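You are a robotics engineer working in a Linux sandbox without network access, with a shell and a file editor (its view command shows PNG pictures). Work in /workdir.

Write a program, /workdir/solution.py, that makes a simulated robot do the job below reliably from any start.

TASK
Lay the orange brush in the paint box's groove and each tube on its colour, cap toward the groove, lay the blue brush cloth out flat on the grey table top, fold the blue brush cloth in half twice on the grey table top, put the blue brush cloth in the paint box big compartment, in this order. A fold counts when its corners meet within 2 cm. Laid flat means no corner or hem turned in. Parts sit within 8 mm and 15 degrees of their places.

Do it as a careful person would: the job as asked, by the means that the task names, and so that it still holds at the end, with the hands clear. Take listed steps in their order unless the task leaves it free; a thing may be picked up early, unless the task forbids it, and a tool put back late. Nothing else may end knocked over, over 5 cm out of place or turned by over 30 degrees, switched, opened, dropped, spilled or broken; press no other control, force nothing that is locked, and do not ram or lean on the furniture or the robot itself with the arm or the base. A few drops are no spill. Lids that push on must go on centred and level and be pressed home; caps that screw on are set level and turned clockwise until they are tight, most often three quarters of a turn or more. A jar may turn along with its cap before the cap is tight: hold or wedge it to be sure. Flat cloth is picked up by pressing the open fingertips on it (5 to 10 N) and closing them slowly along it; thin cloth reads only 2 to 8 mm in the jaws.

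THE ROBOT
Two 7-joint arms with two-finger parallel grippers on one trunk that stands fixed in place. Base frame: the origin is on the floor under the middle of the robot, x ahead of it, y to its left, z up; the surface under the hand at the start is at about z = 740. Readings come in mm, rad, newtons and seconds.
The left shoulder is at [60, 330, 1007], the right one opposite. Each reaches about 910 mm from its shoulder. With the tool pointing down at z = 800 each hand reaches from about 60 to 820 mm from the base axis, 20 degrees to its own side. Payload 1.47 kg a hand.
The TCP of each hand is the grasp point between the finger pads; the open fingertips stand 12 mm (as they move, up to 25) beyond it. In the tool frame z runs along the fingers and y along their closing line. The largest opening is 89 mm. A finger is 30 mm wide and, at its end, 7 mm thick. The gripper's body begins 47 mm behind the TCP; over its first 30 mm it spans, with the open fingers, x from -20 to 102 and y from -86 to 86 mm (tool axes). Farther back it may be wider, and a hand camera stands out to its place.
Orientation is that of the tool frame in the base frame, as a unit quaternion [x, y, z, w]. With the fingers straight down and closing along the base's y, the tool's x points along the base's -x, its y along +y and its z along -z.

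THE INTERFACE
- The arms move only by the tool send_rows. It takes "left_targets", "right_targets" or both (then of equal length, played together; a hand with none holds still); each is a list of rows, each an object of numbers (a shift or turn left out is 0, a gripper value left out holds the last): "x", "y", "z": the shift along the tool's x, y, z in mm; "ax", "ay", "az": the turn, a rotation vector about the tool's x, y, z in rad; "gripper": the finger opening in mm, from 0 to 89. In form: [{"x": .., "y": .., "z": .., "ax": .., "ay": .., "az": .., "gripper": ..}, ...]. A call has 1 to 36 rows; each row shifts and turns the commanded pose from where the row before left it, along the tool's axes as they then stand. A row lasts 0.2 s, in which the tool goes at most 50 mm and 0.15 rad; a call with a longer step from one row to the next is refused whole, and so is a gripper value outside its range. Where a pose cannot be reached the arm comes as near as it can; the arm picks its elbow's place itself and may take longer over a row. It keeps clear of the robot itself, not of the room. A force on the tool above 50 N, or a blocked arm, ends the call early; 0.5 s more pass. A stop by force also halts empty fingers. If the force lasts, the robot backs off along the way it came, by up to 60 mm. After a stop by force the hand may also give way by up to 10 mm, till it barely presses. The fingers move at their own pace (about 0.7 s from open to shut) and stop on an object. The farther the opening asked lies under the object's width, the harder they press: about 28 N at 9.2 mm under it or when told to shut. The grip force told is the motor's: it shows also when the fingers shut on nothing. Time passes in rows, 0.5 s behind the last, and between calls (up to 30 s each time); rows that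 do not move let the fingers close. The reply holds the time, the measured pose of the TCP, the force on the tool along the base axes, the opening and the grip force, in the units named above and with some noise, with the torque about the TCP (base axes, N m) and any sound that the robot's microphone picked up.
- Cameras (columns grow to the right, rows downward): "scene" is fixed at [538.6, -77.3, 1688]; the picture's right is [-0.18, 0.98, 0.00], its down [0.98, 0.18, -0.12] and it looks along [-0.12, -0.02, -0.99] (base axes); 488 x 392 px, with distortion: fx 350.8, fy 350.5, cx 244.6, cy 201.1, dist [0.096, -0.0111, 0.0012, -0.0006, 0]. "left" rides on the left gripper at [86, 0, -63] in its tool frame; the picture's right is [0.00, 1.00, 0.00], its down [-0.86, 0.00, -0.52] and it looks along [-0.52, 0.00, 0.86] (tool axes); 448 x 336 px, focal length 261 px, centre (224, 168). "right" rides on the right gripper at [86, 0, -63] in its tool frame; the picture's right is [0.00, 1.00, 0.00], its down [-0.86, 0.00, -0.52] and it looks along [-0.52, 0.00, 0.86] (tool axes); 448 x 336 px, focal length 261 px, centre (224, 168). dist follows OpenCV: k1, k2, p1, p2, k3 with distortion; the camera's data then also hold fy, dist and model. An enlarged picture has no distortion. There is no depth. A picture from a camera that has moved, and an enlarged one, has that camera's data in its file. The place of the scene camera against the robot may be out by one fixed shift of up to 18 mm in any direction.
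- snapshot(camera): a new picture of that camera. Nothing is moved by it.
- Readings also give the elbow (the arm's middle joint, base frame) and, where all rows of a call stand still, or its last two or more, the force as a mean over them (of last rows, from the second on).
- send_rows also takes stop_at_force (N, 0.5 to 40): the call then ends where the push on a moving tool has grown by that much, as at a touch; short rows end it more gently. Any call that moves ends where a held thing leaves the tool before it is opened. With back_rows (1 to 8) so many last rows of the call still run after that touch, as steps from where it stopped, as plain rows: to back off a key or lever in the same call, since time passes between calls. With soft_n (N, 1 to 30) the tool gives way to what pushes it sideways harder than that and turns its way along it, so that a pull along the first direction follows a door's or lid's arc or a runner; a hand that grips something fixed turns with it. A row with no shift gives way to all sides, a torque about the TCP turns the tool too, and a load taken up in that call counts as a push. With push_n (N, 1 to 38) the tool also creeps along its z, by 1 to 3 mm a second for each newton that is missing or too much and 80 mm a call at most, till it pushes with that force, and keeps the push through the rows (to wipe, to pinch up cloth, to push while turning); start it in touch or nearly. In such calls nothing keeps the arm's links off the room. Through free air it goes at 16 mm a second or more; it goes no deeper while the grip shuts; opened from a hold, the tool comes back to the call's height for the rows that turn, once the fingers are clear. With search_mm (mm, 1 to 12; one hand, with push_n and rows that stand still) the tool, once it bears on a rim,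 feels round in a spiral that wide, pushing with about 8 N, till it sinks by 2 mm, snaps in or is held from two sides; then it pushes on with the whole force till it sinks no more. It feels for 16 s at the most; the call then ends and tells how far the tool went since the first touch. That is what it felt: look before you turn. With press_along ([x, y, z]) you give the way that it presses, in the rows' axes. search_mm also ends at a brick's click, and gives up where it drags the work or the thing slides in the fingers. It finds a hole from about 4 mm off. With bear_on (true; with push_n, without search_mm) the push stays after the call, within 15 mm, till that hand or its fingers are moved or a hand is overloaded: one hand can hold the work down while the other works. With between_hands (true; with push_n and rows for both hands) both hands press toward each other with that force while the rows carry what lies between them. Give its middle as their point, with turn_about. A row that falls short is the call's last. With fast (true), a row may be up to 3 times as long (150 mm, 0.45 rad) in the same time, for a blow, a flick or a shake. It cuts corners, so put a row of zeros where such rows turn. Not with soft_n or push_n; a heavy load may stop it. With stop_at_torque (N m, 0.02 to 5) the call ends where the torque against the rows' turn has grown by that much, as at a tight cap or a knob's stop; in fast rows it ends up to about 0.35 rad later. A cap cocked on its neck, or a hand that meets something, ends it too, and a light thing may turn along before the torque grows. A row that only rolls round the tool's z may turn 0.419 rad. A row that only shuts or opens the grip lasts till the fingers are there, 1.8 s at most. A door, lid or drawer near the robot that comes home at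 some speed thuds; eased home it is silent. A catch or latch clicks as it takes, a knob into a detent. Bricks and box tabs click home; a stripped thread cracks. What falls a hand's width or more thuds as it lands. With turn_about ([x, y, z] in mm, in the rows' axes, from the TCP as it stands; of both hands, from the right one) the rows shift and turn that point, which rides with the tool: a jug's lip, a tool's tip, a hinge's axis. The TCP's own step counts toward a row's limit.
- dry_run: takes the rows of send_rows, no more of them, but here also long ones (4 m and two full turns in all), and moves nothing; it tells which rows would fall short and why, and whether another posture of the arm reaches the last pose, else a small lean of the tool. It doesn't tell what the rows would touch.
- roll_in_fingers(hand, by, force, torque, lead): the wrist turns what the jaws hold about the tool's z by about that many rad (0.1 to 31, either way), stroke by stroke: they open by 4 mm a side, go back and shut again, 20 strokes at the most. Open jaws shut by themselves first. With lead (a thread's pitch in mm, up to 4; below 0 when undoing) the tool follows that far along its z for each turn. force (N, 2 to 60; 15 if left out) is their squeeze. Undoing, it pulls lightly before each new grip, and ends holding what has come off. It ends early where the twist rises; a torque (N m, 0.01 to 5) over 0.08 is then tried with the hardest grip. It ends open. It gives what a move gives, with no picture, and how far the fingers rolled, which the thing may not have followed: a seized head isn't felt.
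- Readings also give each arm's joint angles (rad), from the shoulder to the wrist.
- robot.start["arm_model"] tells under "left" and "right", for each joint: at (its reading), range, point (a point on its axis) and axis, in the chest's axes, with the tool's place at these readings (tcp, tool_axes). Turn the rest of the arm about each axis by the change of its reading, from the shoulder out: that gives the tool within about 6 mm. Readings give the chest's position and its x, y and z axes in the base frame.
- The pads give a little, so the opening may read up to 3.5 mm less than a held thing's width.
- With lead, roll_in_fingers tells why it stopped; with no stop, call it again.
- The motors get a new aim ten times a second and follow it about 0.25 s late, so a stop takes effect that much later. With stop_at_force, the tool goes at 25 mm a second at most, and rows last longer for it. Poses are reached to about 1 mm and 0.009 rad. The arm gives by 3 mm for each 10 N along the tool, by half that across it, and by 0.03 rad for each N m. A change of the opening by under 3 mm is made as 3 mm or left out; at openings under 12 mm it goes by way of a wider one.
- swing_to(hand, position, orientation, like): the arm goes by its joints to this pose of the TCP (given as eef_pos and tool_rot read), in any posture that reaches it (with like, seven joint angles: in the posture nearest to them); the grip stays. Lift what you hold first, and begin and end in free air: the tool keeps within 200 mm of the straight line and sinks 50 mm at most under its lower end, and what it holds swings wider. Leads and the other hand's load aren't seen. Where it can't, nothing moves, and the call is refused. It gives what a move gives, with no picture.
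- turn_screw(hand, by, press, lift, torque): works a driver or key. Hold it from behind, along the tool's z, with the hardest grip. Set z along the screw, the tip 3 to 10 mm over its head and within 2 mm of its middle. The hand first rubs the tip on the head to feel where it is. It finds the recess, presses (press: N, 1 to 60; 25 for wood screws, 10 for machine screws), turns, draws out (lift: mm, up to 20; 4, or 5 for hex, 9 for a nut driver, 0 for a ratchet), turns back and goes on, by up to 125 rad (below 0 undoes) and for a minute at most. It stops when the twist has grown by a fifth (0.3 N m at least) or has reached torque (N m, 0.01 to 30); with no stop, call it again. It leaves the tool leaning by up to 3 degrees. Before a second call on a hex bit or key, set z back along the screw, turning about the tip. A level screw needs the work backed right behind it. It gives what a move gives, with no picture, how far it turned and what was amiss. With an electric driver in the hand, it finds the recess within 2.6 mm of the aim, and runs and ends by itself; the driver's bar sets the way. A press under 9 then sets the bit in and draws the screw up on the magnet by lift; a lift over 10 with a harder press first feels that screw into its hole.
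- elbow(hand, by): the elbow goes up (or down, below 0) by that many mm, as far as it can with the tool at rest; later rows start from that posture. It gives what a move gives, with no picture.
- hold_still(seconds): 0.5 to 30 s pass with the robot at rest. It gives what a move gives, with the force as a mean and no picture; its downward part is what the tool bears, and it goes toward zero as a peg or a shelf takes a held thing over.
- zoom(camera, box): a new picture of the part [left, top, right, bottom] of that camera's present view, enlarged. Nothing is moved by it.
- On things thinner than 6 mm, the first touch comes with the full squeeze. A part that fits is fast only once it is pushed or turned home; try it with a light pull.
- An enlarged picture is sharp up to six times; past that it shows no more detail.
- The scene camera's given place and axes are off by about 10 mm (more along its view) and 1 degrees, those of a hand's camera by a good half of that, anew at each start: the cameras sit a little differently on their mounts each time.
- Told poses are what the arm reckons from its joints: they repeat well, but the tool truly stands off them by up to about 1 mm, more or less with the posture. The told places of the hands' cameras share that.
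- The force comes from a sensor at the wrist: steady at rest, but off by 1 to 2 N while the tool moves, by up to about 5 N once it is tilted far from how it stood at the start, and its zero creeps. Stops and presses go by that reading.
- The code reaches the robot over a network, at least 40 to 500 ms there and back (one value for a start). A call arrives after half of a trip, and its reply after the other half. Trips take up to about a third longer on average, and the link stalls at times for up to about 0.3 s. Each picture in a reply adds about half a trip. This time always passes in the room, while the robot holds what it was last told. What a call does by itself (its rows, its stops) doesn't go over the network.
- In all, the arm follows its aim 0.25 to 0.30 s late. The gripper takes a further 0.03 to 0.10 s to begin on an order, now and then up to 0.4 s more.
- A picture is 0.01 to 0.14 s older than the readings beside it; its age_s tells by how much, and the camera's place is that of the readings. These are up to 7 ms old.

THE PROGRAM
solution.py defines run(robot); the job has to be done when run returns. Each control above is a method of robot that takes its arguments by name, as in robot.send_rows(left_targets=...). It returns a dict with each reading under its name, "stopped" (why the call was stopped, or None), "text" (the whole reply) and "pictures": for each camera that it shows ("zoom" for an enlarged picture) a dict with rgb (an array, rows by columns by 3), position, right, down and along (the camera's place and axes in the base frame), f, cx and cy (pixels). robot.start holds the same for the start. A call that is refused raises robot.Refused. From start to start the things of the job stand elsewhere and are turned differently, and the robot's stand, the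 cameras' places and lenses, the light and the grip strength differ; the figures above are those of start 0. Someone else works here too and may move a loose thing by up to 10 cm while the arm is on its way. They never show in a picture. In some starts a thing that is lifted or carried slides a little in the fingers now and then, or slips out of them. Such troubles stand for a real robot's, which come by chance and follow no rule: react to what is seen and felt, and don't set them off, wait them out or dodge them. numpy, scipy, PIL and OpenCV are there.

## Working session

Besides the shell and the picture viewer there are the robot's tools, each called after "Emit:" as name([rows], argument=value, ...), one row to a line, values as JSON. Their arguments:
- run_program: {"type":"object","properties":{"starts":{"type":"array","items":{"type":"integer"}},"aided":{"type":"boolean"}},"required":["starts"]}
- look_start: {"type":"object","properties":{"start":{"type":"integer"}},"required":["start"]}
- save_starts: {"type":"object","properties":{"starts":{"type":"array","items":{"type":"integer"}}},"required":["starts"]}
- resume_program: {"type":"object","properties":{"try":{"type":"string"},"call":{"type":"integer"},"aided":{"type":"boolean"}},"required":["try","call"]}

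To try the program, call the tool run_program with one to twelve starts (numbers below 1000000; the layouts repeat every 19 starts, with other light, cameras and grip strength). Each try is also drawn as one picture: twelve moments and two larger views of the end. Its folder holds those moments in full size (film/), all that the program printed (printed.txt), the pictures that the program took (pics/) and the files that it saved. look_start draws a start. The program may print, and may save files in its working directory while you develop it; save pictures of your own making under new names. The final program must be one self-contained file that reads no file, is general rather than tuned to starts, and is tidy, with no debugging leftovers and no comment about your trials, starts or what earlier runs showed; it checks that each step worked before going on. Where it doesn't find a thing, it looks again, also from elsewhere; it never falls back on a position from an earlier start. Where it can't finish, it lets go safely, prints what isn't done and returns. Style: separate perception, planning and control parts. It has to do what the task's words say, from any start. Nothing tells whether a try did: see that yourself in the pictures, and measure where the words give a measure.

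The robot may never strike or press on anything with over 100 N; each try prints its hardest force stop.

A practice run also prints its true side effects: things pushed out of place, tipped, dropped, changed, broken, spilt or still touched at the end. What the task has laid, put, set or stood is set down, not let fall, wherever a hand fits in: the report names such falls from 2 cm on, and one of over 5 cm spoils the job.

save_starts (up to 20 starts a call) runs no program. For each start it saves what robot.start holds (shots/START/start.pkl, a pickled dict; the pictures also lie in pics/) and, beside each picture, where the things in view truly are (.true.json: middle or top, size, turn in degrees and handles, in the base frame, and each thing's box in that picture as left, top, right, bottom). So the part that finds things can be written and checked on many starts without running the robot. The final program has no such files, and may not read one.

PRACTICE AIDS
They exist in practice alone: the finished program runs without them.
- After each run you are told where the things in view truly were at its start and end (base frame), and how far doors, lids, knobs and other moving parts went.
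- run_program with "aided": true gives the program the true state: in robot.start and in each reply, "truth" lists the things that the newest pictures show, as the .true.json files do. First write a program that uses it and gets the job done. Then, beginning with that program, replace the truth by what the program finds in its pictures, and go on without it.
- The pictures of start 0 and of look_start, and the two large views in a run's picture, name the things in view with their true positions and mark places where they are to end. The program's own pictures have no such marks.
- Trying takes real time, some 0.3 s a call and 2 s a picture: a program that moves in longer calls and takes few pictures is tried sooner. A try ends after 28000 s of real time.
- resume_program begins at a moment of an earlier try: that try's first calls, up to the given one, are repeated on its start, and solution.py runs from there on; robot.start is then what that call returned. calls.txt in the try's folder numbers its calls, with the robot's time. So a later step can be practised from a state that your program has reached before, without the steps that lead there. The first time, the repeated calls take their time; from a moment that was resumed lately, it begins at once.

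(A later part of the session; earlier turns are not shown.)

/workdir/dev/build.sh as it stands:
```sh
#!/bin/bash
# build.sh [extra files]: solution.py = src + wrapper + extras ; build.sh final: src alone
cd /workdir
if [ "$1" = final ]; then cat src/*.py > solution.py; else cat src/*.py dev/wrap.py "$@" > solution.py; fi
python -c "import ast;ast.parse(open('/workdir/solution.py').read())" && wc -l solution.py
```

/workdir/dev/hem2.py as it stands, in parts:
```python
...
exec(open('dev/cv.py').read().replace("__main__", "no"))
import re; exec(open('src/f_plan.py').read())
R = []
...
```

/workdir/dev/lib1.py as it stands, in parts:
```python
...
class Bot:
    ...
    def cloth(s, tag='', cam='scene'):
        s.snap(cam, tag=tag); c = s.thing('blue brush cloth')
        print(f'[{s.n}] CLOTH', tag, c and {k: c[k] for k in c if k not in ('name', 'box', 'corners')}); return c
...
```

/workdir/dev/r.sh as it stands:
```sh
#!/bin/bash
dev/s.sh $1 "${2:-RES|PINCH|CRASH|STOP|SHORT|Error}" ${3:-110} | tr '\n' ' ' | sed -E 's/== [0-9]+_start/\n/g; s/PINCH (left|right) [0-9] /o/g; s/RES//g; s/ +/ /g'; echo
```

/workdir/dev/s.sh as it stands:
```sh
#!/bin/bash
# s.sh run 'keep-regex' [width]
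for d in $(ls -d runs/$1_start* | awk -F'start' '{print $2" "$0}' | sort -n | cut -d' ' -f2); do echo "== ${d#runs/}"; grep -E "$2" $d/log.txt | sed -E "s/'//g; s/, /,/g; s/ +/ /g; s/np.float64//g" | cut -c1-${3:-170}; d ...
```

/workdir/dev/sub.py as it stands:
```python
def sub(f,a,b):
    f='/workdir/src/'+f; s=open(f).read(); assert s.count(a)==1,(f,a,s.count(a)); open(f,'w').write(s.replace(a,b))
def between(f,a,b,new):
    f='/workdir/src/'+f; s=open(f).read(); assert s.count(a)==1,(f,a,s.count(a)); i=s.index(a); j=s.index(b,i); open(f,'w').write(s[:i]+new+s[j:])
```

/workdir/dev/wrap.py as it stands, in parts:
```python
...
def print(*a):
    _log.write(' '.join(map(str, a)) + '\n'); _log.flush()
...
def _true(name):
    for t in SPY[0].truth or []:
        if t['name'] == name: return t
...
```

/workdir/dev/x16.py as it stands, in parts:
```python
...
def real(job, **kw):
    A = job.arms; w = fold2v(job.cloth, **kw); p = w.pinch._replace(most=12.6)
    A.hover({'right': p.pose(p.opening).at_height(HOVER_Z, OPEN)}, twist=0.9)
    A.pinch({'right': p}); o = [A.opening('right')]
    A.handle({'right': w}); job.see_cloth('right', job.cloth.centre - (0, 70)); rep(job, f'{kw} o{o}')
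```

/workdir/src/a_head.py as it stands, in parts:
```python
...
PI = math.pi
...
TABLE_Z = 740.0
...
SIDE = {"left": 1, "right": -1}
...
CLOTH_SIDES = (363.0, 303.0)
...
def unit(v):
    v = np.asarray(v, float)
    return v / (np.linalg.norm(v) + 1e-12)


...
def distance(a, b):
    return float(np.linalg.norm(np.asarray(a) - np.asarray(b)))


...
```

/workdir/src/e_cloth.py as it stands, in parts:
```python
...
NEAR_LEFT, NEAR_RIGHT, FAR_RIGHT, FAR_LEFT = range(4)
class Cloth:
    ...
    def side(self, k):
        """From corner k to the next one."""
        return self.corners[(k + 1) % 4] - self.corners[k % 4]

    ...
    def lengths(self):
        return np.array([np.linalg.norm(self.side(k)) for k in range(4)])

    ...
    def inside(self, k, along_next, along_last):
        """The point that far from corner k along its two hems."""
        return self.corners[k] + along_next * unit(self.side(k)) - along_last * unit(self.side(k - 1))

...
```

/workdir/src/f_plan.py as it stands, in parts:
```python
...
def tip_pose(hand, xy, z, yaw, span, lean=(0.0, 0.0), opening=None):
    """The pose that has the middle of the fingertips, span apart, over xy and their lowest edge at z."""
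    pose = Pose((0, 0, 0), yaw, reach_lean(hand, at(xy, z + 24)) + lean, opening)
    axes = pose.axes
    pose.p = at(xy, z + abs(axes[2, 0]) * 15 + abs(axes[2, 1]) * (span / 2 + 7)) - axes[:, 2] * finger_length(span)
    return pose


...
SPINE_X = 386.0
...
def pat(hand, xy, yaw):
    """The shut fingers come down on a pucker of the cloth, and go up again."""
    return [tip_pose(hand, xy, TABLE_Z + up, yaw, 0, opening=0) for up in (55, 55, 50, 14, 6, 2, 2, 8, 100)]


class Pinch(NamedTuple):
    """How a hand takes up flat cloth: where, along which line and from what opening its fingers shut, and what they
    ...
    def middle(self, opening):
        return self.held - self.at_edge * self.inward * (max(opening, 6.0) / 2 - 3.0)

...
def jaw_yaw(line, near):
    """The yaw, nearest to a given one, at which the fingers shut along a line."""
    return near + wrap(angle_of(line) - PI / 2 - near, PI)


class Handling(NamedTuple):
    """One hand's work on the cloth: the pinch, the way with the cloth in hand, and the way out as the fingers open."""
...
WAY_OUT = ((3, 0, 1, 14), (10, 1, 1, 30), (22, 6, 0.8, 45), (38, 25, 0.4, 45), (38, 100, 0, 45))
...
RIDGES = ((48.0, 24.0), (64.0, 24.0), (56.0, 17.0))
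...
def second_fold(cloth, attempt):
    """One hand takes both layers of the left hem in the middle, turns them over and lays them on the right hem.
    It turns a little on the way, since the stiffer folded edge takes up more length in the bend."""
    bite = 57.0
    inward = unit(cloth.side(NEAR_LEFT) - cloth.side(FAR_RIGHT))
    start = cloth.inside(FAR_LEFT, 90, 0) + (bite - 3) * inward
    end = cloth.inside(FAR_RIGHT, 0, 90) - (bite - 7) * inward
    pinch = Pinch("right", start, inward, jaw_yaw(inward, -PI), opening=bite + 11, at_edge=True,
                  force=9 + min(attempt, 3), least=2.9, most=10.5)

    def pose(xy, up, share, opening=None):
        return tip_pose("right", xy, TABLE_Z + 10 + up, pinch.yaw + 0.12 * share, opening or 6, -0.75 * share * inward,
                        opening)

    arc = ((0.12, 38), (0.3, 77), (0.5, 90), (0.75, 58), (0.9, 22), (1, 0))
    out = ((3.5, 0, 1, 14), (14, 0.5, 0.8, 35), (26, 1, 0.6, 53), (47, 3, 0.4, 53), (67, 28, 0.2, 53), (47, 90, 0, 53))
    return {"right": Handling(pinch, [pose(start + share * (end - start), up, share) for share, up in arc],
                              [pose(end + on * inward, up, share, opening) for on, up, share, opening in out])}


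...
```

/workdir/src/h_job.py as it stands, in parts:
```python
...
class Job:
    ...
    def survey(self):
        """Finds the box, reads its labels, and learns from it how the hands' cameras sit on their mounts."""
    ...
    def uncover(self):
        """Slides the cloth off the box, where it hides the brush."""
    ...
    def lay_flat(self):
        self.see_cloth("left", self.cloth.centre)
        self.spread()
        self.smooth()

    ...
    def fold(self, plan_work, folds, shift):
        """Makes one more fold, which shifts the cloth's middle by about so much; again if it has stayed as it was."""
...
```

```bash
cd /workdir && python - <<'E'
exec(open('/workdir/dev/sub.py').read())
sub('f_plan.py','''most=10.5)''','''most=12.6)''')
E
cat > dev/x18.py <<'E'
MID = [(714,22),(754,211),(725,130),(763,214),(736,174),(746,185),(738,120),(762,202),(721,164),(726,151),(764,137),(758,188),(730,127),(715,199),(734,163),(751,107),(749,227),(733,133),(724,151)]
def layout(robot):
    c = [t for t in robot.start['truth'] if t['name'] == 'blue brush cloth'][0]; c = c.get('centre', c.get('middle'))
    return int(np.argmin([distance(m, c[:2]) for m in MID]))
def fold1v(cloth, attempt, ridges=RIDGES, dl=0.0, dr=0.0):
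    opening, inset = ridges[attempt % len(ridges)]
    ahead = unit(cloth.side(FAR_LEFT) - cloth.side(NEAR_RIGHT)); hang = (CLOTH_SIDES[0] - opening) / 2 + 6; run = 1.5 * hang
    def handling(hand, middle, d):
        inward = unit(cloth.centre - middle); held = middle + inset * inward - d * ahead
        goal = held + (SPINE_X + opening / 2 - cloth.centre[0], 0)
        pinch = Pinch(hand, held, ahead, jaw_yaw(ahead, SIDE[hand] * 1.5 * PI), opening, at_edge=False, force=7 + attempt // 2, least=1.8, most=6.0)
        def pose(on, up, lean=0.0, opening=None):
            return tip_pose(hand, goal + on * ahead, TABLE_Z + up, pinch.yaw, opening or 6, -0.2 * lean * ahead, opening)
        way = [tip_pose(hand, held, TABLE_Z + 0.6 * hang, pinch.yaw, 6), pose(-run - 30, hang + 25), pose(-run, hang), pose(-0.45 * run, 0.45 * hang, 0.5), pose(-18, 14, 1), pose(0, 8, 1)]
        out = [pose(on, 8 + up, lean, opening) for on, up, lean, opening in WAY_OUT[:-1]]
        dent = goal + (opening / 2 - 20) * ahead + (17 - inset) * inward
        return Handling(pinch, way, out + pat(hand, dent, pinch.yaw))
    return {"left": handling("left", cloth.middle(FAR_LEFT), dl), "right": handling("right", cloth.middle(NEAR_RIGHT), dr)}
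def fold2v(cloth, attempt, bite=57.0, along=90, turn=0.12, over=7):
    inward = unit(cloth.side(NEAR_LEFT) - cloth.side(FAR_RIGHT))
    start = cloth.inside(FAR_LEFT, along, 0) + (bite - 3) * inward
    end = cloth.inside(FAR_RIGHT, 0, along) - (bite - over) * inward
    pinch = Pinch("right", start, inward, jaw_yaw(inward, -PI), opening=bite + 11, at_edge=True, force=9 + min(attempt, 3), least=2.9, most=12.6)
    def pose(xy, up, share, opening=None):
        return tip_pose("right", xy, TABLE_Z + 10 + up, pinch.yaw + turn * share, opening or 6, -0.75 * share * inward, opening)
    arc = ((0.12, 38), (0.3, 77), (0.5, 90), (0.75, 58), (0.9, 22), (1, 0))
    out = ((3.5, 0, 1, 14), (14, 0.5, 0.8, 35), (26, 1, 0.6, 53), (47, 3, 0.4, 53), (67, 28, 0.2, 53), (47, 90, 0, 53))
    return {'right': Handling(pinch, [pose(start + share * (end - start), up, share) for share, up in arc], [pose(end + on * inward, up, share, opening) for on, up, share, opening in out])}
def experiment(robot):
    k1, k2 = VARIANTS[layout(robot) % len(VARIANTS)]; print('RES', 'V' + str(layout(robot) % len(VARIANTS)))
    job = Job(robot); job.survey(); job.uncover(); job.lay_flat()
    job.fold(partial(fold1v, **k1), 1, (30, 0)); rep1(job)
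    with suppress(Unfinished): job.fold(partial(fold2v, **k2), 2, (0, -70))
    rep(job, 'f2')
def fmt(v): return ','.join(str(int(x)) for x in np.round(v))
def rep1(job):
    t = _true('blue brush cloth'); C = np.array(t['own_corners'], float); C = C[np.argsort(C[:, 1])]
    R, L = C[:2][np.argsort(C[:2, 2], kind='stable')], C[2:][np.argsort(C[2:, 2], kind='stable')]
    print('RES f1', fmt((L[1] - L[0])[:2]), fmt((R[1] - R[0])[:2]), fmt(job.cloth.lengths[2:]))
def rep(job, tag):
    t = _true('blue brush cloth'); C = np.array(t['own_corners'], float); C = C[np.argsort(C[:, 2], kind='stable')]
    print('RES', tag, *[fmt(p - C[0]) for p in C[1:]], f'max {max(distance(a, b) for a in C for b in C):.0f}', 'top', int(t['top_z']))
E
cat > dev/xe.py <<'E'
R64 = RIDGES[1:] + RIDGES[:1]
VARIANTS = [(dict(ridges=R64, dl=2.0, dr=-1.5), {}), (dict(ridges=R64), dict(along=102))]
E
dev/build.sh dev/x18.py dev/xe.py; python -c "print([(s,s%19) for s in (397,403,407,408,395,386,391,373,401,399,371,394)])"; grep -o '"centre\|"middle' -r shots/0 2>/dev/null | sort | uniq -c | head -3
```

```text
1821 solution.py
[(397, 17), (403, 4), (407, 8), (408, 9), (395, 15), (386, 6), (391, 11), (373, 12), (401, 2), (399, 0), (371, 10), (394, 14)]
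     14 shots/0/pics/000_left.true.json:"centre
     14 shots/0/pics/000_right.true.json:"centre
     14 shots/0/pics/000_scene.true.json:"centre
```

Emit:
run_program(starts=[397,403,407,408,395,386,391,373,401,400,402,393], aided=true)

```text
start 397: the program ran to its end; ended at 222 s after 82 calls; force stops 0; side effects: none; picture: runs/089_start397/film.png
truly, at the start (base frame, mm): white small tube middle [548.0, 246.0, 754.0], turned -90.0 degrees; yellow small tube middle [444.0, 114.0, 754.0], turned 90.0 degrees; red small tube middle [548.0, 114.0, 754.0], turned 90.0 degrees; green small tube middle [444.0, 246.0, 754.0], turned -90.0 degrees; blue small tube middle [496.0, 114.0, 754.0], turned 90.0 degrees; black small tube middle [496.0, 246.0, 754.0], turned -90.0 degrees; blue brush cloth middle [733.0, 133.0, 746.0], its own corners [[574.0, 307.0, 747.0], [538.0, 23.0, 742.0], [893.0, -35.0, 741.0], [923.0, 266.0, 741.0]], 100% lying open; grey table top top [572.0, -270.0, 740.0], turned 90.0 degrees; paint box big compartment top [512.0, 180.0, 746.0], turned -90.0 degrees; canvas key middle [493.0, 419.0, 759.0], turned -180.0 degrees; canvas key middle [441.0, 419.0, 759.0], turned -180.0 degrees; canvas key middle [389.0, 419.0, 759.0], turned -180.0 degrees; canvas key middle [493.0, 499.0, 759.0], turned 180.0 degrees; key rest middle [415.0, 455.0, 748.0], turned -90.0 degrees; canvas key middle [441.0, 499.0, 759.0], turned 180.0 degrees; canvas key middle [337.0, 419.0, 759.0], turned -180.0 degrees
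truly, at the end (base frame, mm): white small tube middle [548.0, 246.0, 754.0], turned -90.0 degrees; yellow small tube middle [444.0, 114.0, 754.0], turned 90.0 degrees; red small tube middle [548.0, 114.0, 754.0], turned 90.0 degrees; green small tube middle [444.0, 246.0, 754.0], turned -90.0 degrees; blue small tube middle [496.0, 114.0, 754.0], turned 90.0 degrees; black small tube middle [496.0, 246.0, 754.0], turned -90.0 degrees; orange brush middle [589.0, 180.0, 752.0], turned -90.0 degrees; blue brush cloth middle [494.0, -227.0, 746.0], its own corners [[571.0, -233.0, 771.0], [575.0, -299.0, 741.0], [582.0, -300.0, 743.0], [578.0, -302.0, 744.0]], 27% lying open; grey table top top [572.0, -270.0, 740.0], turned 90.0 degrees; paint box big compartment top [512.0, 180.0, 746.0], turned -90.0 degrees; canvas key middle [337.0, 499.0, 759.0], turned 180.0 degrees; canvas key middle [389.0, 499.0, 759.0], turned 180.0 degrees; canvas key middle [441.0, 499.0, 759.0], turned 180.0 degrees; canvas key middle [337.0, 419.0, 759.0], turned -180.0 degrees; canvas key middle [389.0, 419.0, 759.0], turned -180.0 degrees; key rest middle [415.0, 455.0, 748.0], turned -90.0 degrees

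start 403: the program ran to its end; ended at 274 s after 119 calls; force stops 0; side effects: none; picture: runs/089_start403/film.png
truly, at the start (base frame, mm): white small tube middle [548.0, 246.0, 754.0], turned -90.0 degrees; yellow small tube middle [444.0, 114.0, 754.0], turned 90.0 degrees; red small tube middle [548.0, 115.0, 754.0], turned 90.0 degrees; green small tube middle [444.0, 246.0, 754.0], turned -90.0 degrees; blue small tube middle [496.0, 114.0, 754.0], turned 90.0 degrees; black small tube middle [496.0, 246.0, 754.0], turned -90.0 degrees; blue brush cloth middle [736.0, 174.0, 746.0], its own corners [[571.0, 346.0, 761.0], [543.0, 53.0, 766.0], [896.0, 6.0, 741.0], [926.0, 307.0, 741.0]], 100% lying open; grey table top top [573.0, -270.0, 740.0], turned 90.0 degrees; paint box big compartment top [512.0, 180.0, 746.0], turned -90.0 degrees; canvas key middle [493.0, 419.0, 759.0], turned -180.0 degrees; canvas key middle [441.0, 419.0, 759.0], turned -180.0 degrees; canvas key middle [493.0, 499.0, 759.0], turned -180.0 degrees; canvas key middle [441.0, 499.0, 759.0], turned -180.0 degrees; canvas key middle [389.0, 419.0, 759.0], turned -180.0 degrees; key rest middle [415.0, 455.0, 748.0], turned -90.0 degrees; canvas key middle [389.0, 499.0, 759.0], turned -180.0 degrees
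truly, at the end (base frame, mm): white small tube middle [548.0, 246.0, 754.0], turned -90.0 degrees; yellow small tube middle [444.0, 114.0, 754.0], turned 90.0 degrees; red small tube middle [548.0, 115.0, 754.0], turned 90.0 degrees; green small tube middle [444.0, 246.0, 754.0], turned -90.0 degrees; blue small tube middle [496.0, 114.0, 754.0], turned 90.0 degrees; black small tube middle [496.0, 246.0, 754.0], turned -90.0 degrees; orange brush middle [589.0, 181.0, 752.0], turned -90.0 degrees; blue brush cloth middle [488.0, -234.0, 746.0], its own corners [[576.0, -301.0, 748.0], [565.0, -307.0, 741.0], [572.0, -309.0, 743.0], [569.0, -308.0, 744.0]], 28% lying open; grey table top top [573.0, -270.0, 740.0], turned 90.0 degrees; paint box big compartment top [512.0, 180.0, 746.0], turned -90.0 degrees; canvas key middle [337.0, 499.0, 759.0], turned -180.0 degrees; canvas key middle [389.0, 499.0, 759.0], turned -180.0 degrees; canvas key middle [441.0, 499.0, 759.0], turned -180.0 degrees; canvas key middle [337.0, 419.0, 759.0], turned -180.0 degrees; canvas key middle [389.0, 419.0, 759.0], turned -180.0 degrees; key rest middle [415.0, 455.0, 748.0], turned -90.0 degrees

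start 407: the program ran to its end; ended at 293 s after 116 calls; force stops 0; side effects: none; picture: runs/089_start407/film.png
truly, at the start (base frame, mm): white small tube middle [548.0, 296.0, 754.0], turned -90.0 degrees; yellow small tube middle [444.0, 164.0, 754.0], turned 90.0 degrees; red small tube middle [548.0, 165.0, 754.0], turned 90.0 degrees; green small tube middle [444.0, 296.0, 754.0], turned -90.0 degrees; blue small tube middle [496.0, 164.0, 754.0], turned 90.0 degrees; black small tube middle [496.0, 296.0, 754.0], turned -90.0 degrees; orange brush middle [589.0, 231.0, 752.0], turned -90.0 degrees; blue brush cloth middle [721.0, 164.0, 746.0], its own corners [[532.0, 304.0, 771.0], [544.0, 17.0, 741.0], [907.0, 26.0, 741.0], [884.0, 328.0, 741.0]], 100% lying open; grey table top top [573.0, -220.0, 740.0], turned 90.0 degrees; paint box big compartment top [512.0, 230.0, 746.0], turned -90.0 degrees; paint box middle [438.0, 230.0, 753.0], turned -90.0 degrees; canvas key middle [441.0, 469.0, 759.0], turned -180.0 degrees; canvas key middle [389.0, 469.0, 759.0], turned -180.0 degrees; canvas key middle [493.0, 469.0, 759.0], turned -180.0 degrees; canvas key middle [337.0, 469.0, 759.0], turned -180.0 degrees; key rest middle [415.0, 505.0, 748.0], turned -90.0 degrees
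truly, at the end (base frame, mm): white small tube middle [548.0, 296.0, 754.0], turned -90.0 degrees; yellow small tube middle [444.0, 164.0, 754.0], turned 90.0 degrees; red small tube middle [548.0, 165.0, 754.0], turned 90.0 degrees; green small tube middle [444.0, 296.0, 754.0], turned -90.0 degrees; blue small tube middle [496.0, 164.0, 754.0], turned 90.0 degrees; black small tube middle [496.0, 296.0, 754.0], turned -90.0 degrees; orange brush middle [589.0, 231.0, 752.0], turned -90.0 degrees; blue brush cloth middle [487.0, -182.0, 746.0], its own corners [[570.0, -251.0, 747.0], [566.0, -255.0, 741.0], [573.0, -258.0, 743.0], [566.0, -258.0, 744.0]], 28% lying open; grey table top top [573.0, -220.0, 740.0], turned 90.0 degrees; paint box big compartment top [512.0, 230.0, 746.0], turned -90.0 degrees; canvas key middle [337.0, 549.0, 759.0], turned -180.0 degrees; canvas key middle [389.0, 549.0, 759.0], turned -180.0 degrees; canvas key middle [337.0, 469.0, 759.0], turned -180.0 degrees; canvas key middle [389.0, 469.0, 759.0], turned -180.0 degrees; canvas key middle [441.0, 549.0, 759.0], turned -180.0 degrees; key rest middle [415.0, 505.0, 748.0], turned -90.0 degrees

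start 408: the program ran to its end; ended at 192 s after 75 calls; force stops 0; side effects: none; picture: runs/089_start408/film.png
truly, at the start (base frame, mm): white small tube middle [548.0, 246.0, 754.0], turned -90.0 degrees; yellow small tube middle [444.0, 114.0, 754.0], turned 90.0 degrees; red small tube middle [548.0, 115.0, 754.0], turned 90.0 degrees; green small tube middle [444.0, 246.0, 754.0], turned -90.0 degrees; blue small tube middle [496.0, 114.0, 754.0], turned 90.0 degrees; black small tube middle [496.0, 246.0, 754.0], turned -90.0 degrees; blue brush cloth middle [726.0, 151.0, 746.0], its own corners [[528.0, 278.0, 756.0], [560.0, -6.0, 741.0], [920.0, 25.0, 741.0], [879.0, 325.0, 741.0]], 100% lying open; grey table top top [573.0, -270.0, 740.0], turned 90.0 degrees; paint box big compartment top [512.0, 180.0, 746.0], turned -90.0 degrees; canvas key middle [441.0, 419.0, 759.0], turned -180.0 degrees; canvas key middle [389.0, 419.0, 759.0], turned -180.0 degrees; canvas key middle [493.0, 419.0, 759.0], turned -180.0 degrees; canvas key middle [337.0, 419.0, 759.0], turned -180.0 degrees; key rest middle [415.0, 455.0, 748.0], turned -90.0 degrees; canvas key middle [441.0, 499.0, 759.0], turned -180.0 degrees; canvas key middle [389.0, 499.0, 759.0], turned -180.0 degrees
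truly, at the end (base frame, mm): white small tube middle [548.0, 246.0, 754.0], turned -90.0 degrees; yellow small tube middle [444.0, 114.0, 754.0], turned 90.0 degrees; red small tube middle [548.0, 115.0, 754.0], turned 90.0 degrees; green small tube middle [444.0, 246.0, 754.0], turned -90.0 degrees; blue small tube middle [496.0, 114.0, 754.0], turned 90.0 degrees; black small tube middle [496.0, 246.0, 754.0], turned -90.0 degrees; orange brush middle [589.0, 181.0, 752.0], turned -90.0 degrees; blue brush cloth middle [494.0, -233.0, 746.0], its own corners [[581.0, -300.0, 747.0], [578.0, -301.0, 741.0], [581.0, -303.0, 743.0], [577.0, -307.0, 744.0]], 28% lying open; grey table top top [573.0, -270.0, 740.0], turned 90.0 degrees; paint box big compartment top [512.0, 180.0, 746.0], turned -90.0 degrees; canvas key middle [337.0, 499.0, 759.0], turned -180.0 degrees; canvas key middle [389.0, 499.0, 759.0], turned -180.0 degrees; canvas key middle [441.0, 499.0, 759.0], turned -180.0 degrees; canvas key middle [337.0, 419.0, 759.0], turned -180.0 degrees; canvas key middle [389.0, 419.0, 759.0], turned -180.0 degrees; key rest middle [415.0, 455.0, 748.0], turned -90.0 degrees

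start 395: the program ran to its end; ended at 202 s after 82 calls; force stops 0; side effects: none; picture: runs/089_start395/film.png
truly, at the start (base frame, mm): white small tube middle [548.0, 246.0, 754.0], turned -90.0 degrees; yellow small tube middle [444.0, 114.0, 754.0], turned 90.0 degrees; red small tube middle [548.0, 114.0, 754.0], turned 90.0 degrees; green small tube middle [444.0, 246.0, 754.0], turned -90.0 degrees; blue small tube middle [496.0, 114.0, 754.0], turned 90.0 degrees; black small tube middle [496.0, 246.0, 754.0], turned -90.0 degrees; orange brush middle [589.0, 180.0, 752.0], turned -90.0 degrees; blue brush cloth middle [751.0, 107.0, 744.0], its own corners [[572.0, 260.0, 750.0], [567.0, -32.0, 741.0], [931.0, -40.0, 741.0], [923.0, 263.0, 741.0]], 100% lying open; grey table top top [572.0, -270.0, 740.0], turned 90.0 degrees; paint box big compartment top [512.0, 180.0, 746.0], turned -90.0 degrees; paint box middle [438.0, 180.0, 753.0], turned -90.0 degrees; canvas key middle [493.0, 419.0, 759.0], turned -180.0 degrees; canvas key middle [441.0, 419.0, 759.0], turned -180.0 degrees; canvas key middle [389.0, 419.0, 759.0], turned -180.0 degrees; key rest middle [415.0, 455.0, 748.0], turned -90.0 degrees; canvas key middle [493.0, 499.0, 759.0], turned 180.0 degrees
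truly, at the end (base frame, mm): white small tube middle [548.0, 246.0, 754.0], turned -90.0 degrees; yellow small tube middle [444.0, 114.0, 754.0], turned 90.0 degrees; red small tube middle [548.0, 114.0, 754.0], turned 90.0 degrees; green small tube middle [444.0, 246.0, 754.0], turned -90.0 degrees; blue small tube middle [496.0, 114.0, 754.0], turned 90.0 degrees; black small tube middle [496.0, 246.0, 754.0], turned -90.0 degrees; orange brush middle [589.0, 180.0, 752.0], turned -90.0 degrees; blue brush cloth middle [496.0, -207.0, 749.0], its own corners [[602.0, -128.0, 741.0], [570.0, -298.0, 741.0], [579.0, -305.0, 743.0], [494.0, -283.0, 744.0]], 33% lying open; grey table top top [572.0, -270.0, 740.0], turned 90.0 degrees; paint box big compartment top [512.0, 180.0, 746.0], turned -90.0 degrees; folded t-shirt middle [385.0, -693.0, 771.0], turned -89.0 degrees; folded t-shirt middle [393.0, -688.0, 750.0], turned -91.0 degrees; yellow t-shirt middle [644.0, -430.0, 775.0], its own corners (two of the hem, then the upper outer ends) [[563.0, -426.0, 742.0], [639.0, -407.0, 741.0], [660.0, -528.0, 741.0], [583.0, -357.0, 743.0]], the middle of its top edge [735.0, -483.0, 742.0], 17% lying open

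start 386: the program ran to its end; ended at 290 s after 114 calls; force stops 0; side effects: none; picture: runs/089_start386/film.png
truly, at the start (base frame, mm): white small tube middle [548.0, 246.0, 754.0], turned -90.0 degrees; yellow small tube middle [444.0, 114.0, 754.0], turned 90.0 degrees; red small tube middle [548.0, 114.0, 754.0], turned 90.0 degrees; green small tube middle [444.0, 246.0, 754.0], turned -90.0 degrees; blue small tube middle [496.0, 114.0, 754.0], turned 90.0 degrees; black small tube middle [496.0, 246.0, 754.0], turned -90.0 degrees; blue brush cloth middle [738.0, 120.0, 745.0], its own corners [[575.0, 291.0, 748.0], [542.0, 3.0, 741.0], [900.0, -44.0, 741.0], [925.0, 257.0, 741.0]], 100% lying open; grey table top top [573.0, -270.0, 740.0], turned 90.0 degrees; paint box big compartment top [512.0, 180.0, 746.0], turned -90.0 degrees; canvas key middle [441.0, 419.0, 759.0], turned -180.0 degrees; canvas key middle [389.0, 419.0, 759.0], turned -180.0 degrees; canvas key middle [493.0, 419.0, 759.0], turned -180.0 degrees; canvas key middle [337.0, 419.0, 759.0], turned -180.0 degrees; paint box middle [438.0, 180.0, 753.0], turned -90.0 degrees; key rest middle [415.0, 455.0, 748.0], turned -90.0 degrees; canvas key middle [441.0, 499.0, 759.0], turned 180.0 degrees
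truly, at the end (base frame, mm): white small tube middle [548.0, 246.0, 754.0], turned -90.0 degrees; yellow small tube middle [444.0, 114.0, 754.0], turned 90.0 degrees; red small tube middle [548.0, 114.0, 754.0], turned 90.0 degrees; green small tube middle [444.0, 246.0, 754.0], turned -90.0 degrees; blue small tube middle [496.0, 114.0, 754.0], turned 90.0 degrees; black small tube middle [496.0, 246.0, 754.0], turned -90.0 degrees; orange brush middle [589.0, 180.0, 752.0], turned -90.0 degrees; blue brush cloth middle [490.0, -235.0, 746.0], its own corners [[573.0, -308.0, 746.0], [571.0, -303.0, 741.0], [573.0, -307.0, 743.0], [570.0, -315.0, 744.0]], 27% lying open; grey table top top [573.0, -270.0, 740.0], turned 90.0 degrees; paint box big compartment top [512.0, 180.0, 746.0], turned -90.0 degrees; canvas key middle [337.0, 499.0, 759.0], turned 180.0 degrees; canvas key middle [389.0, 499.0, 759.0], turned 180.0 degrees; canvas key middle [441.0, 499.0, 759.0], turned 180.0 degrees; canvas key middle [337.0, 419.0, 759.0], turned -180.0 degrees; canvas key middle [389.0, 419.0, 759.0], turned -180.0 degrees; key rest middle [415.0, 455.0, 748.0], turned -90.0 degrees

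start 391: the program ran to its end; ended at 203 s after 79 calls; force stops 0; side effects: none; picture: runs/089_start391/film.png
truly, at the start (base frame, mm): white small tube middle [548.0, 246.0, 754.0], turned -90.0 degrees; yellow small tube middle [444.0, 114.0, 754.0], turned 90.0 degrees; red small tube middle [548.0, 114.0, 754.0], turned 90.0 degrees; green small tube middle [444.0, 246.0, 754.0], turned -90.0 degrees; blue small tube middle [496.0, 114.0, 754.0], turned 90.0 degrees; black small tube middle [496.0, 246.0, 754.0], turned -90.0 degrees; orange brush middle [589.0, 180.0, 752.0], turned -90.0 degrees; blue brush cloth middle [758.0, 188.0, 745.0], its own corners [[555.0, 304.0, 762.0], [613.0, 12.0, 763.0], [921.0, 68.0, 741.0], [907.0, 365.0, 741.0]], 96% lying open; grey table top top [573.0, -270.0, 740.0], turned 90.0 degrees; paint box big compartment top [512.0, 180.0, 746.0], turned -90.0 degrees; paint box middle [438.0, 180.0, 753.0], turned -90.0 degrees; canvas key middle [389.0, 419.0, 759.0], turned -180.0 degrees; canvas key middle [441.0, 419.0, 759.0], turned -180.0 degrees; canvas key middle [337.0, 419.0, 759.0], turned -180.0 degrees; canvas key middle [493.0, 419.0, 759.0], turned -180.0 degrees; key rest middle [415.0, 455.0, 748.0], turned -90.0 degrees
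truly, at the end (base frame, mm): white small tube middle [548.0, 246.0, 754.0], turned -90.0 degrees; yellow small tube middle [444.0, 114.0, 754.0], turned 90.0 degrees; red small tube middle [548.0, 114.0, 754.0], turned 90.0 degrees; green small tube middle [444.0, 246.0, 754.0], turned -90.0 degrees; blue small tube middle [496.0, 114.0, 754.0], turned 90.0 degrees; black small tube middle [496.0, 246.0, 754.0], turned -90.0 degrees; orange brush middle [589.0, 180.0, 752.0], turned -90.0 degrees; blue brush cloth middle [496.0, -226.0, 746.0], its own corners [[577.0, -297.0, 747.0], [581.0, -291.0, 741.0], [583.0, -293.0, 743.0], [577.0, -304.0, 743.0]], 27% lying open; grey table top top [573.0, -270.0, 740.0], turned 90.0 degrees; paint box big compartment top [512.0, 180.0, 746.0], turned -90.0 degrees; canvas key middle [337.0, 499.0, 759.0], turned 180.0 degrees; canvas key middle [389.0, 499.0, 759.0], turned 180.0 degrees; canvas key middle [441.0, 499.0, 759.0], turned 180.0 degrees; canvas key middle [337.0, 419.0, 759.0], turned -180.0 degrees; canvas key middle [389.0, 419.0, 759.0], turned -180.0 degrees; key rest middle [415.0, 455.0, 748.0], turned -90.0 degrees

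start 373: the program ran to its end; ended at 183 s after 76 calls; force stops 0; side effects: none; picture: runs/089_start373/film.png
truly, at the start (base frame, mm): white small tube middle [548.0, 246.0, 754.0], turned -90.0 degrees; yellow small tube middle [444.0, 114.0, 754.0], turned 90.0 degrees; red small tube middle [548.0, 115.0, 754.0], turned 90.0 degrees; green small tube middle [444.0, 246.0, 754.0], turned -90.0 degrees; blue small tube middle [496.0, 114.0, 754.0], turned 90.0 degrees; black small tube middle [496.0, 246.0, 754.0], turned -90.0 degrees; blue brush cloth middle [730.0, 127.0, 746.0], its own corners [[560.0, 292.0, 754.0], [538.0, 4.0, 741.0], [897.0, -32.0, 741.0], [912.0, 270.0, 741.0]], 100% lying open; grey table top top [573.0, -270.0, 740.0], turned 90.0 degrees; paint box big compartment top [512.0, 180.0, 746.0], turned -90.0 degrees; paint box middle [438.0, 180.0, 753.0], turned -90.0 degrees; canvas key middle [389.0, 419.0, 759.0], turned -180.0 degrees; canvas key middle [441.0, 419.0, 759.0], turned -180.0 degrees; canvas key middle [337.0, 419.0, 759.0], turned -180.0 degrees; canvas key middle [493.0, 419.0, 759.0], turned -180.0 degrees; key rest middle [415.0, 455.0, 748.0], turned -90.0 degrees; canvas key middle [389.0, 499.0, 759.0], turned -180.0 degrees
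truly, at the end (base frame, mm): white small tube middle [548.0, 246.0, 754.0], turned -90.0 degrees; yellow small tube middle [444.0, 114.0, 754.0], turned 90.0 degrees; red small tube middle [548.0, 115.0, 754.0], turned 90.0 degrees; green small tube middle [444.0, 246.0, 754.0], turned -90.0 degrees; blue small tube middle [496.0, 114.0, 754.0], turned 90.0 degrees; black small tube middle [496.0, 246.0, 754.0], turned -90.0 degrees; orange brush middle [589.0, 181.0, 752.0], turned -90.0 degrees; blue brush cloth middle [494.0, -227.0, 746.0], its own corners [[575.0, -298.0, 747.0], [576.0, -298.0, 741.0], [577.0, -300.0, 743.0], [570.0, -306.0, 745.0]], 26% lying open; grey table top top [573.0, -270.0, 740.0], turned 90.0 degrees; paint box big compartment top [512.0, 180.0, 746.0], turned -90.0 degrees; canvas key middle [337.0, 499.0, 759.0], turned -180.0 degrees; canvas key middle [389.0, 499.0, 759.0], turned -180.0 degrees; canvas key middle [441.0, 499.0, 759.0], turned -180.0 degrees; canvas key middle [337.0, 419.0, 759.0], turned -180.0 degrees; canvas key middle [389.0, 419.0, 759.0], turned -180.0 degrees; key rest middle [415.0, 455.0, 748.0], turned -90.0 degrees

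start 401: the program ran to its end; ended at 184 s after 78 calls; force stops 0; side effects: none; picture: runs/089_start401/film.png
truly, at the start (base frame, mm): white small tube middle [548.0, 246.0, 754.0], turned -90.0 degrees; yellow small tube middle [444.0, 114.0, 754.0], turned 90.0 degrees; red small tube middle [548.0, 115.0, 754.0], turned 90.0 degrees; green small tube middle [444.0, 246.0, 754.0], turned -90.0 degrees; blue small tube middle [496.0, 114.0, 754.0], turned 90.0 degrees; black small tube middle [496.0, 246.0, 754.0], turned -90.0 degrees; orange brush middle [589.0, 181.0, 752.0], turned -90.0 degrees; blue brush cloth middle [725.0, 130.0, 746.0], its own corners [[531.0, 264.0, 764.0], [553.0, -23.0, 741.0], [915.0, -2.0, 741.0], [882.0, 299.0, 741.0]], 100% lying open; grey table top top [573.0, -270.0, 740.0], turned 90.0 degrees; paint box big compartment top [512.0, 180.0, 746.0], turned -90.0 degrees; canvas key middle [441.0, 419.0, 759.0], turned -180.0 degrees; canvas key middle [389.0, 419.0, 759.0], turned -180.0 degrees; canvas key middle [493.0, 419.0, 759.0], turned -180.0 degrees; canvas key middle [337.0, 419.0, 759.0], turned -180.0 degrees; key rest middle [415.0, 455.0, 748.0], turned -90.0 degrees; paint box middle [438.0, 180.0, 753.0], turned -90.0 degrees
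truly, at the end (base frame, mm): white small tube middle [548.0, 246.0, 754.0], turned -90.0 degrees; yellow small tube middle [444.0, 114.0, 754.0], turned 90.0 degrees; red small tube middle [548.0, 115.0, 754.0], turned 90.0 degrees; green small tube middle [444.0, 246.0, 754.0], turned -90.0 degrees; blue small tube middle [496.0, 114.0, 754.0], turned 90.0 degrees; black small tube middle [496.0, 246.0, 754.0], turned -90.0 degrees; orange brush middle [589.0, 181.0, 752.0], turned -90.0 degrees; blue brush cloth middle [493.0, -228.0, 746.0], its own corners [[578.0, -297.0, 747.0], [575.0, -301.0, 741.0], [578.0, -303.0, 743.0], [572.0, -304.0, 744.0]], 27% lying open; grey table top top [573.0, -270.0, 740.0], turned 90.0 degrees; paint box big compartment top [512.0, 180.0, 746.0], turned -90.0 degrees; canvas key middle [337.0, 499.0, 759.0], turned -180.0 degrees; canvas key middle [389.0, 499.0, 759.0], turned -180.0 degrees; canvas key middle [441.0, 499.0, 759.0], turned -180.0 degrees; canvas key middle [337.0, 419.0, 759.0], turned -180.0 degrees; canvas key middle [389.0, 419.0, 759.0], turned -180.0 degrees; key rest middle [415.0, 455.0, 748.0], turned -90.0 degrees

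start 400: the program ran to its end; ended at 202 s after 74 calls; force stops 0; side effects: none; picture: runs/089_start400/film.png
truly, at the start (base frame, mm): white small tube middle [548.0, 246.0, 754.0], turned -90.0 degrees; yellow small tube middle [444.0, 114.0, 754.0], turned 90.0 degrees; red small tube middle [548.0, 115.0, 754.0], turned 90.0 degrees; green small tube middle [444.0, 246.0, 754.0], turned -90.0 degrees; blue small tube middle [496.0, 114.0, 754.0], turned 90.0 degrees; black small tube middle [496.0, 246.0, 754.0], turned -90.0 degrees; orange brush middle [589.0, 181.0, 752.0], turned -90.0 degrees; blue brush cloth middle [754.0, 211.0, 745.0], its own corners [[567.0, 351.0, 741.0], [580.0, 63.0, 752.0], [932.0, 63.0, 741.0], [927.0, 365.0, 741.0]], 100% lying open; grey table top top [573.0, -270.0, 740.0], turned 90.0 degrees; paint box big compartment top [512.0, 180.0, 746.0], turned -90.0 degrees; canvas key middle [441.0, 419.0, 759.0], turned -180.0 degrees; canvas key middle [389.0, 419.0, 759.0], turned -180.0 degrees; canvas key middle [493.0, 419.0, 759.0], turned -180.0 degrees; canvas key middle [337.0, 419.0, 759.0], turned -180.0 degrees; key rest middle [415.0, 455.0, 748.0], turned -90.0 degrees; canvas key middle [441.0, 499.0, 759.0], turned -180.0 degrees
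truly, at the end (base frame, mm): white small tube middle [548.0, 246.0, 754.0], turned -90.0 degrees; yellow small tube middle [444.0, 114.0, 754.0], turned 90.0 degrees; red small tube middle [548.0, 115.0, 754.0], turned 90.0 degrees; green small tube middle [444.0, 246.0, 754.0], turned -90.0 degrees; blue small tube middle [496.0, 114.0, 754.0], turned 90.0 degrees; black small tube middle [496.0, 246.0, 754.0], turned -90.0 degrees; orange brush middle [589.0, 181.0, 752.0], turned -90.0 degrees; blue brush cloth middle [494.0, -228.0, 747.0], its own corners [[573.0, -300.0, 746.0], [578.0, -297.0, 741.0], [581.0, -299.0, 743.0], [573.0, -305.0, 744.0]], 26% lying open; grey table top top [573.0, -270.0, 740.0], turned 90.0 degrees; paint box big compartment top [512.0, 180.0, 746.0], turned -90.0 degrees; canvas key middle [337.0, 499.0, 759.0], turned -180.0 degrees; canvas key middle [389.0, 499.0, 759.0], turned -180.0 degrees; canvas key middle [441.0, 499.0, 759.0], turned -180.0 degrees; canvas key middle [337.0, 419.0, 759.0], turned -180.0 degrees; canvas key middle [389.0, 419.0, 759.0], turned -180.0 degrees; key rest middle [415.0, 455.0, 748.0], turned -90.0 degrees

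start 402: the program ran to its end; ended at 179 s after 74 calls; force stops 0; side effects: none; picture: runs/089_start402/film.png
truly, at the start (base frame, mm): white small tube middle [548.0, 296.0, 754.0], turned -90.0 degrees; yellow small tube middle [444.0, 164.0, 754.0], turned 90.0 degrees; red small tube middle [548.0, 165.0, 754.0], turned 90.0 degrees; green small tube middle [444.0, 296.0, 754.0], turned -90.0 degrees; blue small tube middle [496.0, 164.0, 754.0], turned 90.0 degrees; black small tube middle [496.0, 296.0, 754.0], turned -90.0 degrees; orange brush middle [589.0, 231.0, 752.0], turned -90.0 degrees; blue brush cloth middle [763.0, 214.0, 745.0], its own corners [[576.0, 348.0, 747.0], [597.0, 60.0, 741.0], [928.0, 82.0, 741.0], [923.0, 381.0, 741.0]], 99% lying open; grey table top top [573.0, -220.0, 740.0], turned 90.0 degrees; paint box big compartment top [512.0, 230.0, 746.0], turned -90.0 degrees; canvas key middle [389.0, 469.0, 759.0], turned -180.0 degrees; canvas key middle [441.0, 469.0, 759.0], turned -180.0 degrees; canvas key middle [337.0, 469.0, 759.0], turned -180.0 degrees; canvas key middle [493.0, 469.0, 759.0], turned -180.0 degrees; key rest middle [415.0, 505.0, 748.0], turned -90.0 degrees; canvas key middle [389.0, 549.0, 759.0], turned -180.0 degrees
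truly, at the end (base frame, mm): white small tube middle [548.0, 296.0, 754.0], turned -90.0 degrees; yellow small tube middle [444.0, 164.0, 754.0], turned 90.0 degrees; red small tube middle [548.0, 165.0, 754.0], turned 90.0 degrees; green small tube middle [444.0, 296.0, 754.0], turned -90.0 degrees; blue small tube middle [496.0, 164.0, 754.0], turned 90.0 degrees; black small tube middle [496.0, 296.0, 754.0], turned -90.0 degrees; orange brush middle [589.0, 231.0, 752.0], turned -90.0 degrees; blue brush cloth middle [494.0, -176.0, 747.0], its own corners [[573.0, -248.0, 747.0], [578.0, -246.0, 741.0], [580.0, -246.0, 743.0], [570.0, -258.0, 743.0]], 26% lying open; grey table top top [573.0, -220.0, 740.0], turned 90.0 degrees; paint box big compartment top [512.0, 230.0, 746.0], turned -90.0 degrees; canvas key middle [337.0, 549.0, 759.0], turned -180.0 degrees; canvas key middle [389.0, 549.0, 759.0], turned -180.0 degrees; canvas key middle [337.0, 469.0, 759.0], turned -180.0 degrees; canvas key middle [389.0, 469.0, 759.0], turned -180.0 degrees; canvas key middle [441.0, 549.0, 759.0], turned -180.0 degrees; key rest middle [415.0, 505.0, 748.0], turned -90.0 degrees

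start 393: the program ran to its end; ended at 279 s after 117 calls; force stops 0; side effects: none; picture: runs/089_start393/film.png
truly, at the start (base frame, mm): white small tube middle [548.0, 246.0, 754.0], turned -90.0 degrees; yellow small tube middle [444.0, 114.0, 754.0], turned 90.0 degrees; red small tube middle [548.0, 115.0, 754.0], turned 90.0 degrees; green small tube middle [444.0, 246.0, 754.0], turned -90.0 degrees; blue small tube middle [496.0, 114.0, 754.0], turned 90.0 degrees; black small tube middle [496.0, 246.0, 754.0], turned -90.0 degrees; blue brush cloth middle [715.0, 199.0, 747.0], its own corners [[534.0, 343.0, 739.0], [535.0, 58.0, 749.0], [889.0, 47.0, 741.0], [891.0, 349.0, 741.0]], 100% lying open; grey table top top [573.0, -270.0, 740.0], turned 90.0 degrees; paint box big compartment top [512.0, 180.0, 746.0], turned -90.0 degrees; paint box middle [438.0, 180.0, 753.0], turned -90.0 degrees; canvas key middle [389.0, 419.0, 759.0], turned -180.0 degrees; canvas key middle [441.0, 419.0, 759.0], turned -180.0 degrees; canvas key middle [337.0, 419.0, 759.0], turned -180.0 degrees; canvas key middle [493.0, 419.0, 759.0], turned -180.0 degrees; key rest middle [415.0, 455.0, 748.0], turned -90.0 degrees; canvas key middle [389.0, 499.0, 759.0], turned -180.0 degrees
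truly, at the end (base frame, mm): white small tube middle [548.0, 246.0, 754.0], turned -90.0 degrees; yellow small tube middle [444.0, 114.0, 754.0], turned 90.0 degrees; red small tube middle [548.0, 115.0, 754.0], turned 90.0 degrees; green small tube middle [444.0, 246.0, 754.0], turned -90.0 degrees; blue small tube middle [496.0, 114.0, 754.0], turned 90.0 degrees; black small tube middle [496.0, 246.0, 754.0], turned -90.0 degrees; orange brush middle [589.0, 181.0, 752.0], turned -90.0 degrees; blue brush cloth middle [490.0, -234.0, 746.0], its own corners [[576.0, -305.0, 746.0], [575.0, -303.0, 741.0], [577.0, -306.0, 743.0], [568.0, -311.0, 744.0]], 28% lying open; grey table top top [573.0, -270.0, 740.0], turned 90.0 degrees; paint box big compartment top [512.0, 180.0, 746.0], turned -90.0 degrees; canvas key middle [337.0, 499.0, 759.0], turned -180.0 degrees; canvas key middle [389.0, 499.0, 759.0], turned -180.0 degrees; canvas key middle [441.0, 499.0, 759.0], turned -180.0 degrees; canvas key middle [337.0, 419.0, 759.0], turned -180.0 degrees; canvas key middle [389.0, 419.0, 759.0], turned -180.0 degrees; key rest middle [415.0, 455.0, 748.0], turned -90.0 degrees
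```

```bash
cd /workdir && dev/r.sh 089 'RES|PINCH|NOTE|CRASH|Stopped|STOP' | sed 's/ True//g; s/NOTE //g' | sort -k2,2
```

```text
373 V0 o2.4 o2.9 f1 -5,-5 2,-3 309,178 o10.8 f2 1,-2,2 -6,-8,4 -1,0,6 max 11 top 769 
386 V0 o2.9 o2.3 lopsided left o2.3 o2.3 f1 -5,-5 3,-4 310,178 o10.4 f2 2,-4,2 -1,-12,3 2,-5,5 max 12 top 771 
401 V0 o2.8 o2.4 f1 -3,-3 3,-2 307,177 o6.4 f2 3,-2,2 -3,-3,3 3,4,6 max 10 top 775 
403 V0 o2.3 o2.3 lopsided right o2.3 o2.3 f1 -4,-3 7,-2 309,179 o5.9 f2 7,-2,2 4,-1,3 11,6,7 max 14 top 769 
407 V0 o2.4 o3.6 lopsided left o2.8 o2.4 f1 -4,-4 7,-4 309,177 o6.4 f2 7,-3,2 0,-3,3 4,4,6 max 9 top 781 
391 V1 o2.4 o2.4 f1 2,-4 2,-2 309,177 o9.1 f2 2,-2,2 -4,-13,2 -4,-6,6 max 14 top 781 
393 V1 o2.4 o2.4 lopsided left o2.4 o2.4 f1 -4,-5 2,-4 310,178 o5.6 f2 2,-3,2 -7,-8,3 1,-2,5 max 11 top 771 
395 V1 o2.4 o2.7 f1 -3,-9 10,-8 314,178 o12.0 f2 -32,-170,0 -23,-177,2 -108,-155,3 max 189 top 785 
397 V1 o2.5 o2.8 f1 0,-2 6,-1 307,177 o5.9 f2 7,-1,2 3,-3,3 -4,66,30 max 74 top 771 
400 V1 o2.5 o2.5 f1 -1,-3 3,-1 308,179 o8.0 f2 3,-2,2 -5,-8,3 -5,-3,5 max 10 top 786 
402 V1 o2.4 o2.4 f1 -4,-1 2,0 306,178 o8.3 f2 2,0,2 -8,-12,2 -5,-2,6 max 16 top 782 
408 V1 o2.4 o2.4 f1 -2,-4 3,-2 308,177 o5.6 f2 3,-2,2 -1,-6,3 3,1,6 max 9 top 772 
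```

```bash
cd /workdir; ls; wc -l src/*.py; cat dev/build.sh
```

```text
dev
final_055.py
final_078.py
old_src_019
old_src_034
old_src_040
old_src_042
old_src_054
old_src_055
old_src_066
old_src_078
old_src_083
pics
runs
shots
solution.py
src
start0
v
  128 src/a_head.py
  189 src/b_view.py
  156 src/c_box.py
   78 src/d_parts.py
  141 src/e_cloth.py
  473 src/f_plan.py
  224 src/g_control.py
  294 src/h_job.py
 1683 total
#!/bin/bash
# build.sh [extra files]: solution.py = src + wrapper + extras ; build.sh final: src alone
cd /workdir
if [ "$1" = final ]; then cat src/*.py > solution.py; else cat src/*.py dev/wrap.py "$@" > solution.py; fi
python -c "import ast;ast.parse(open('/workdir/solution.py').read())" && wc -l solution.py
```

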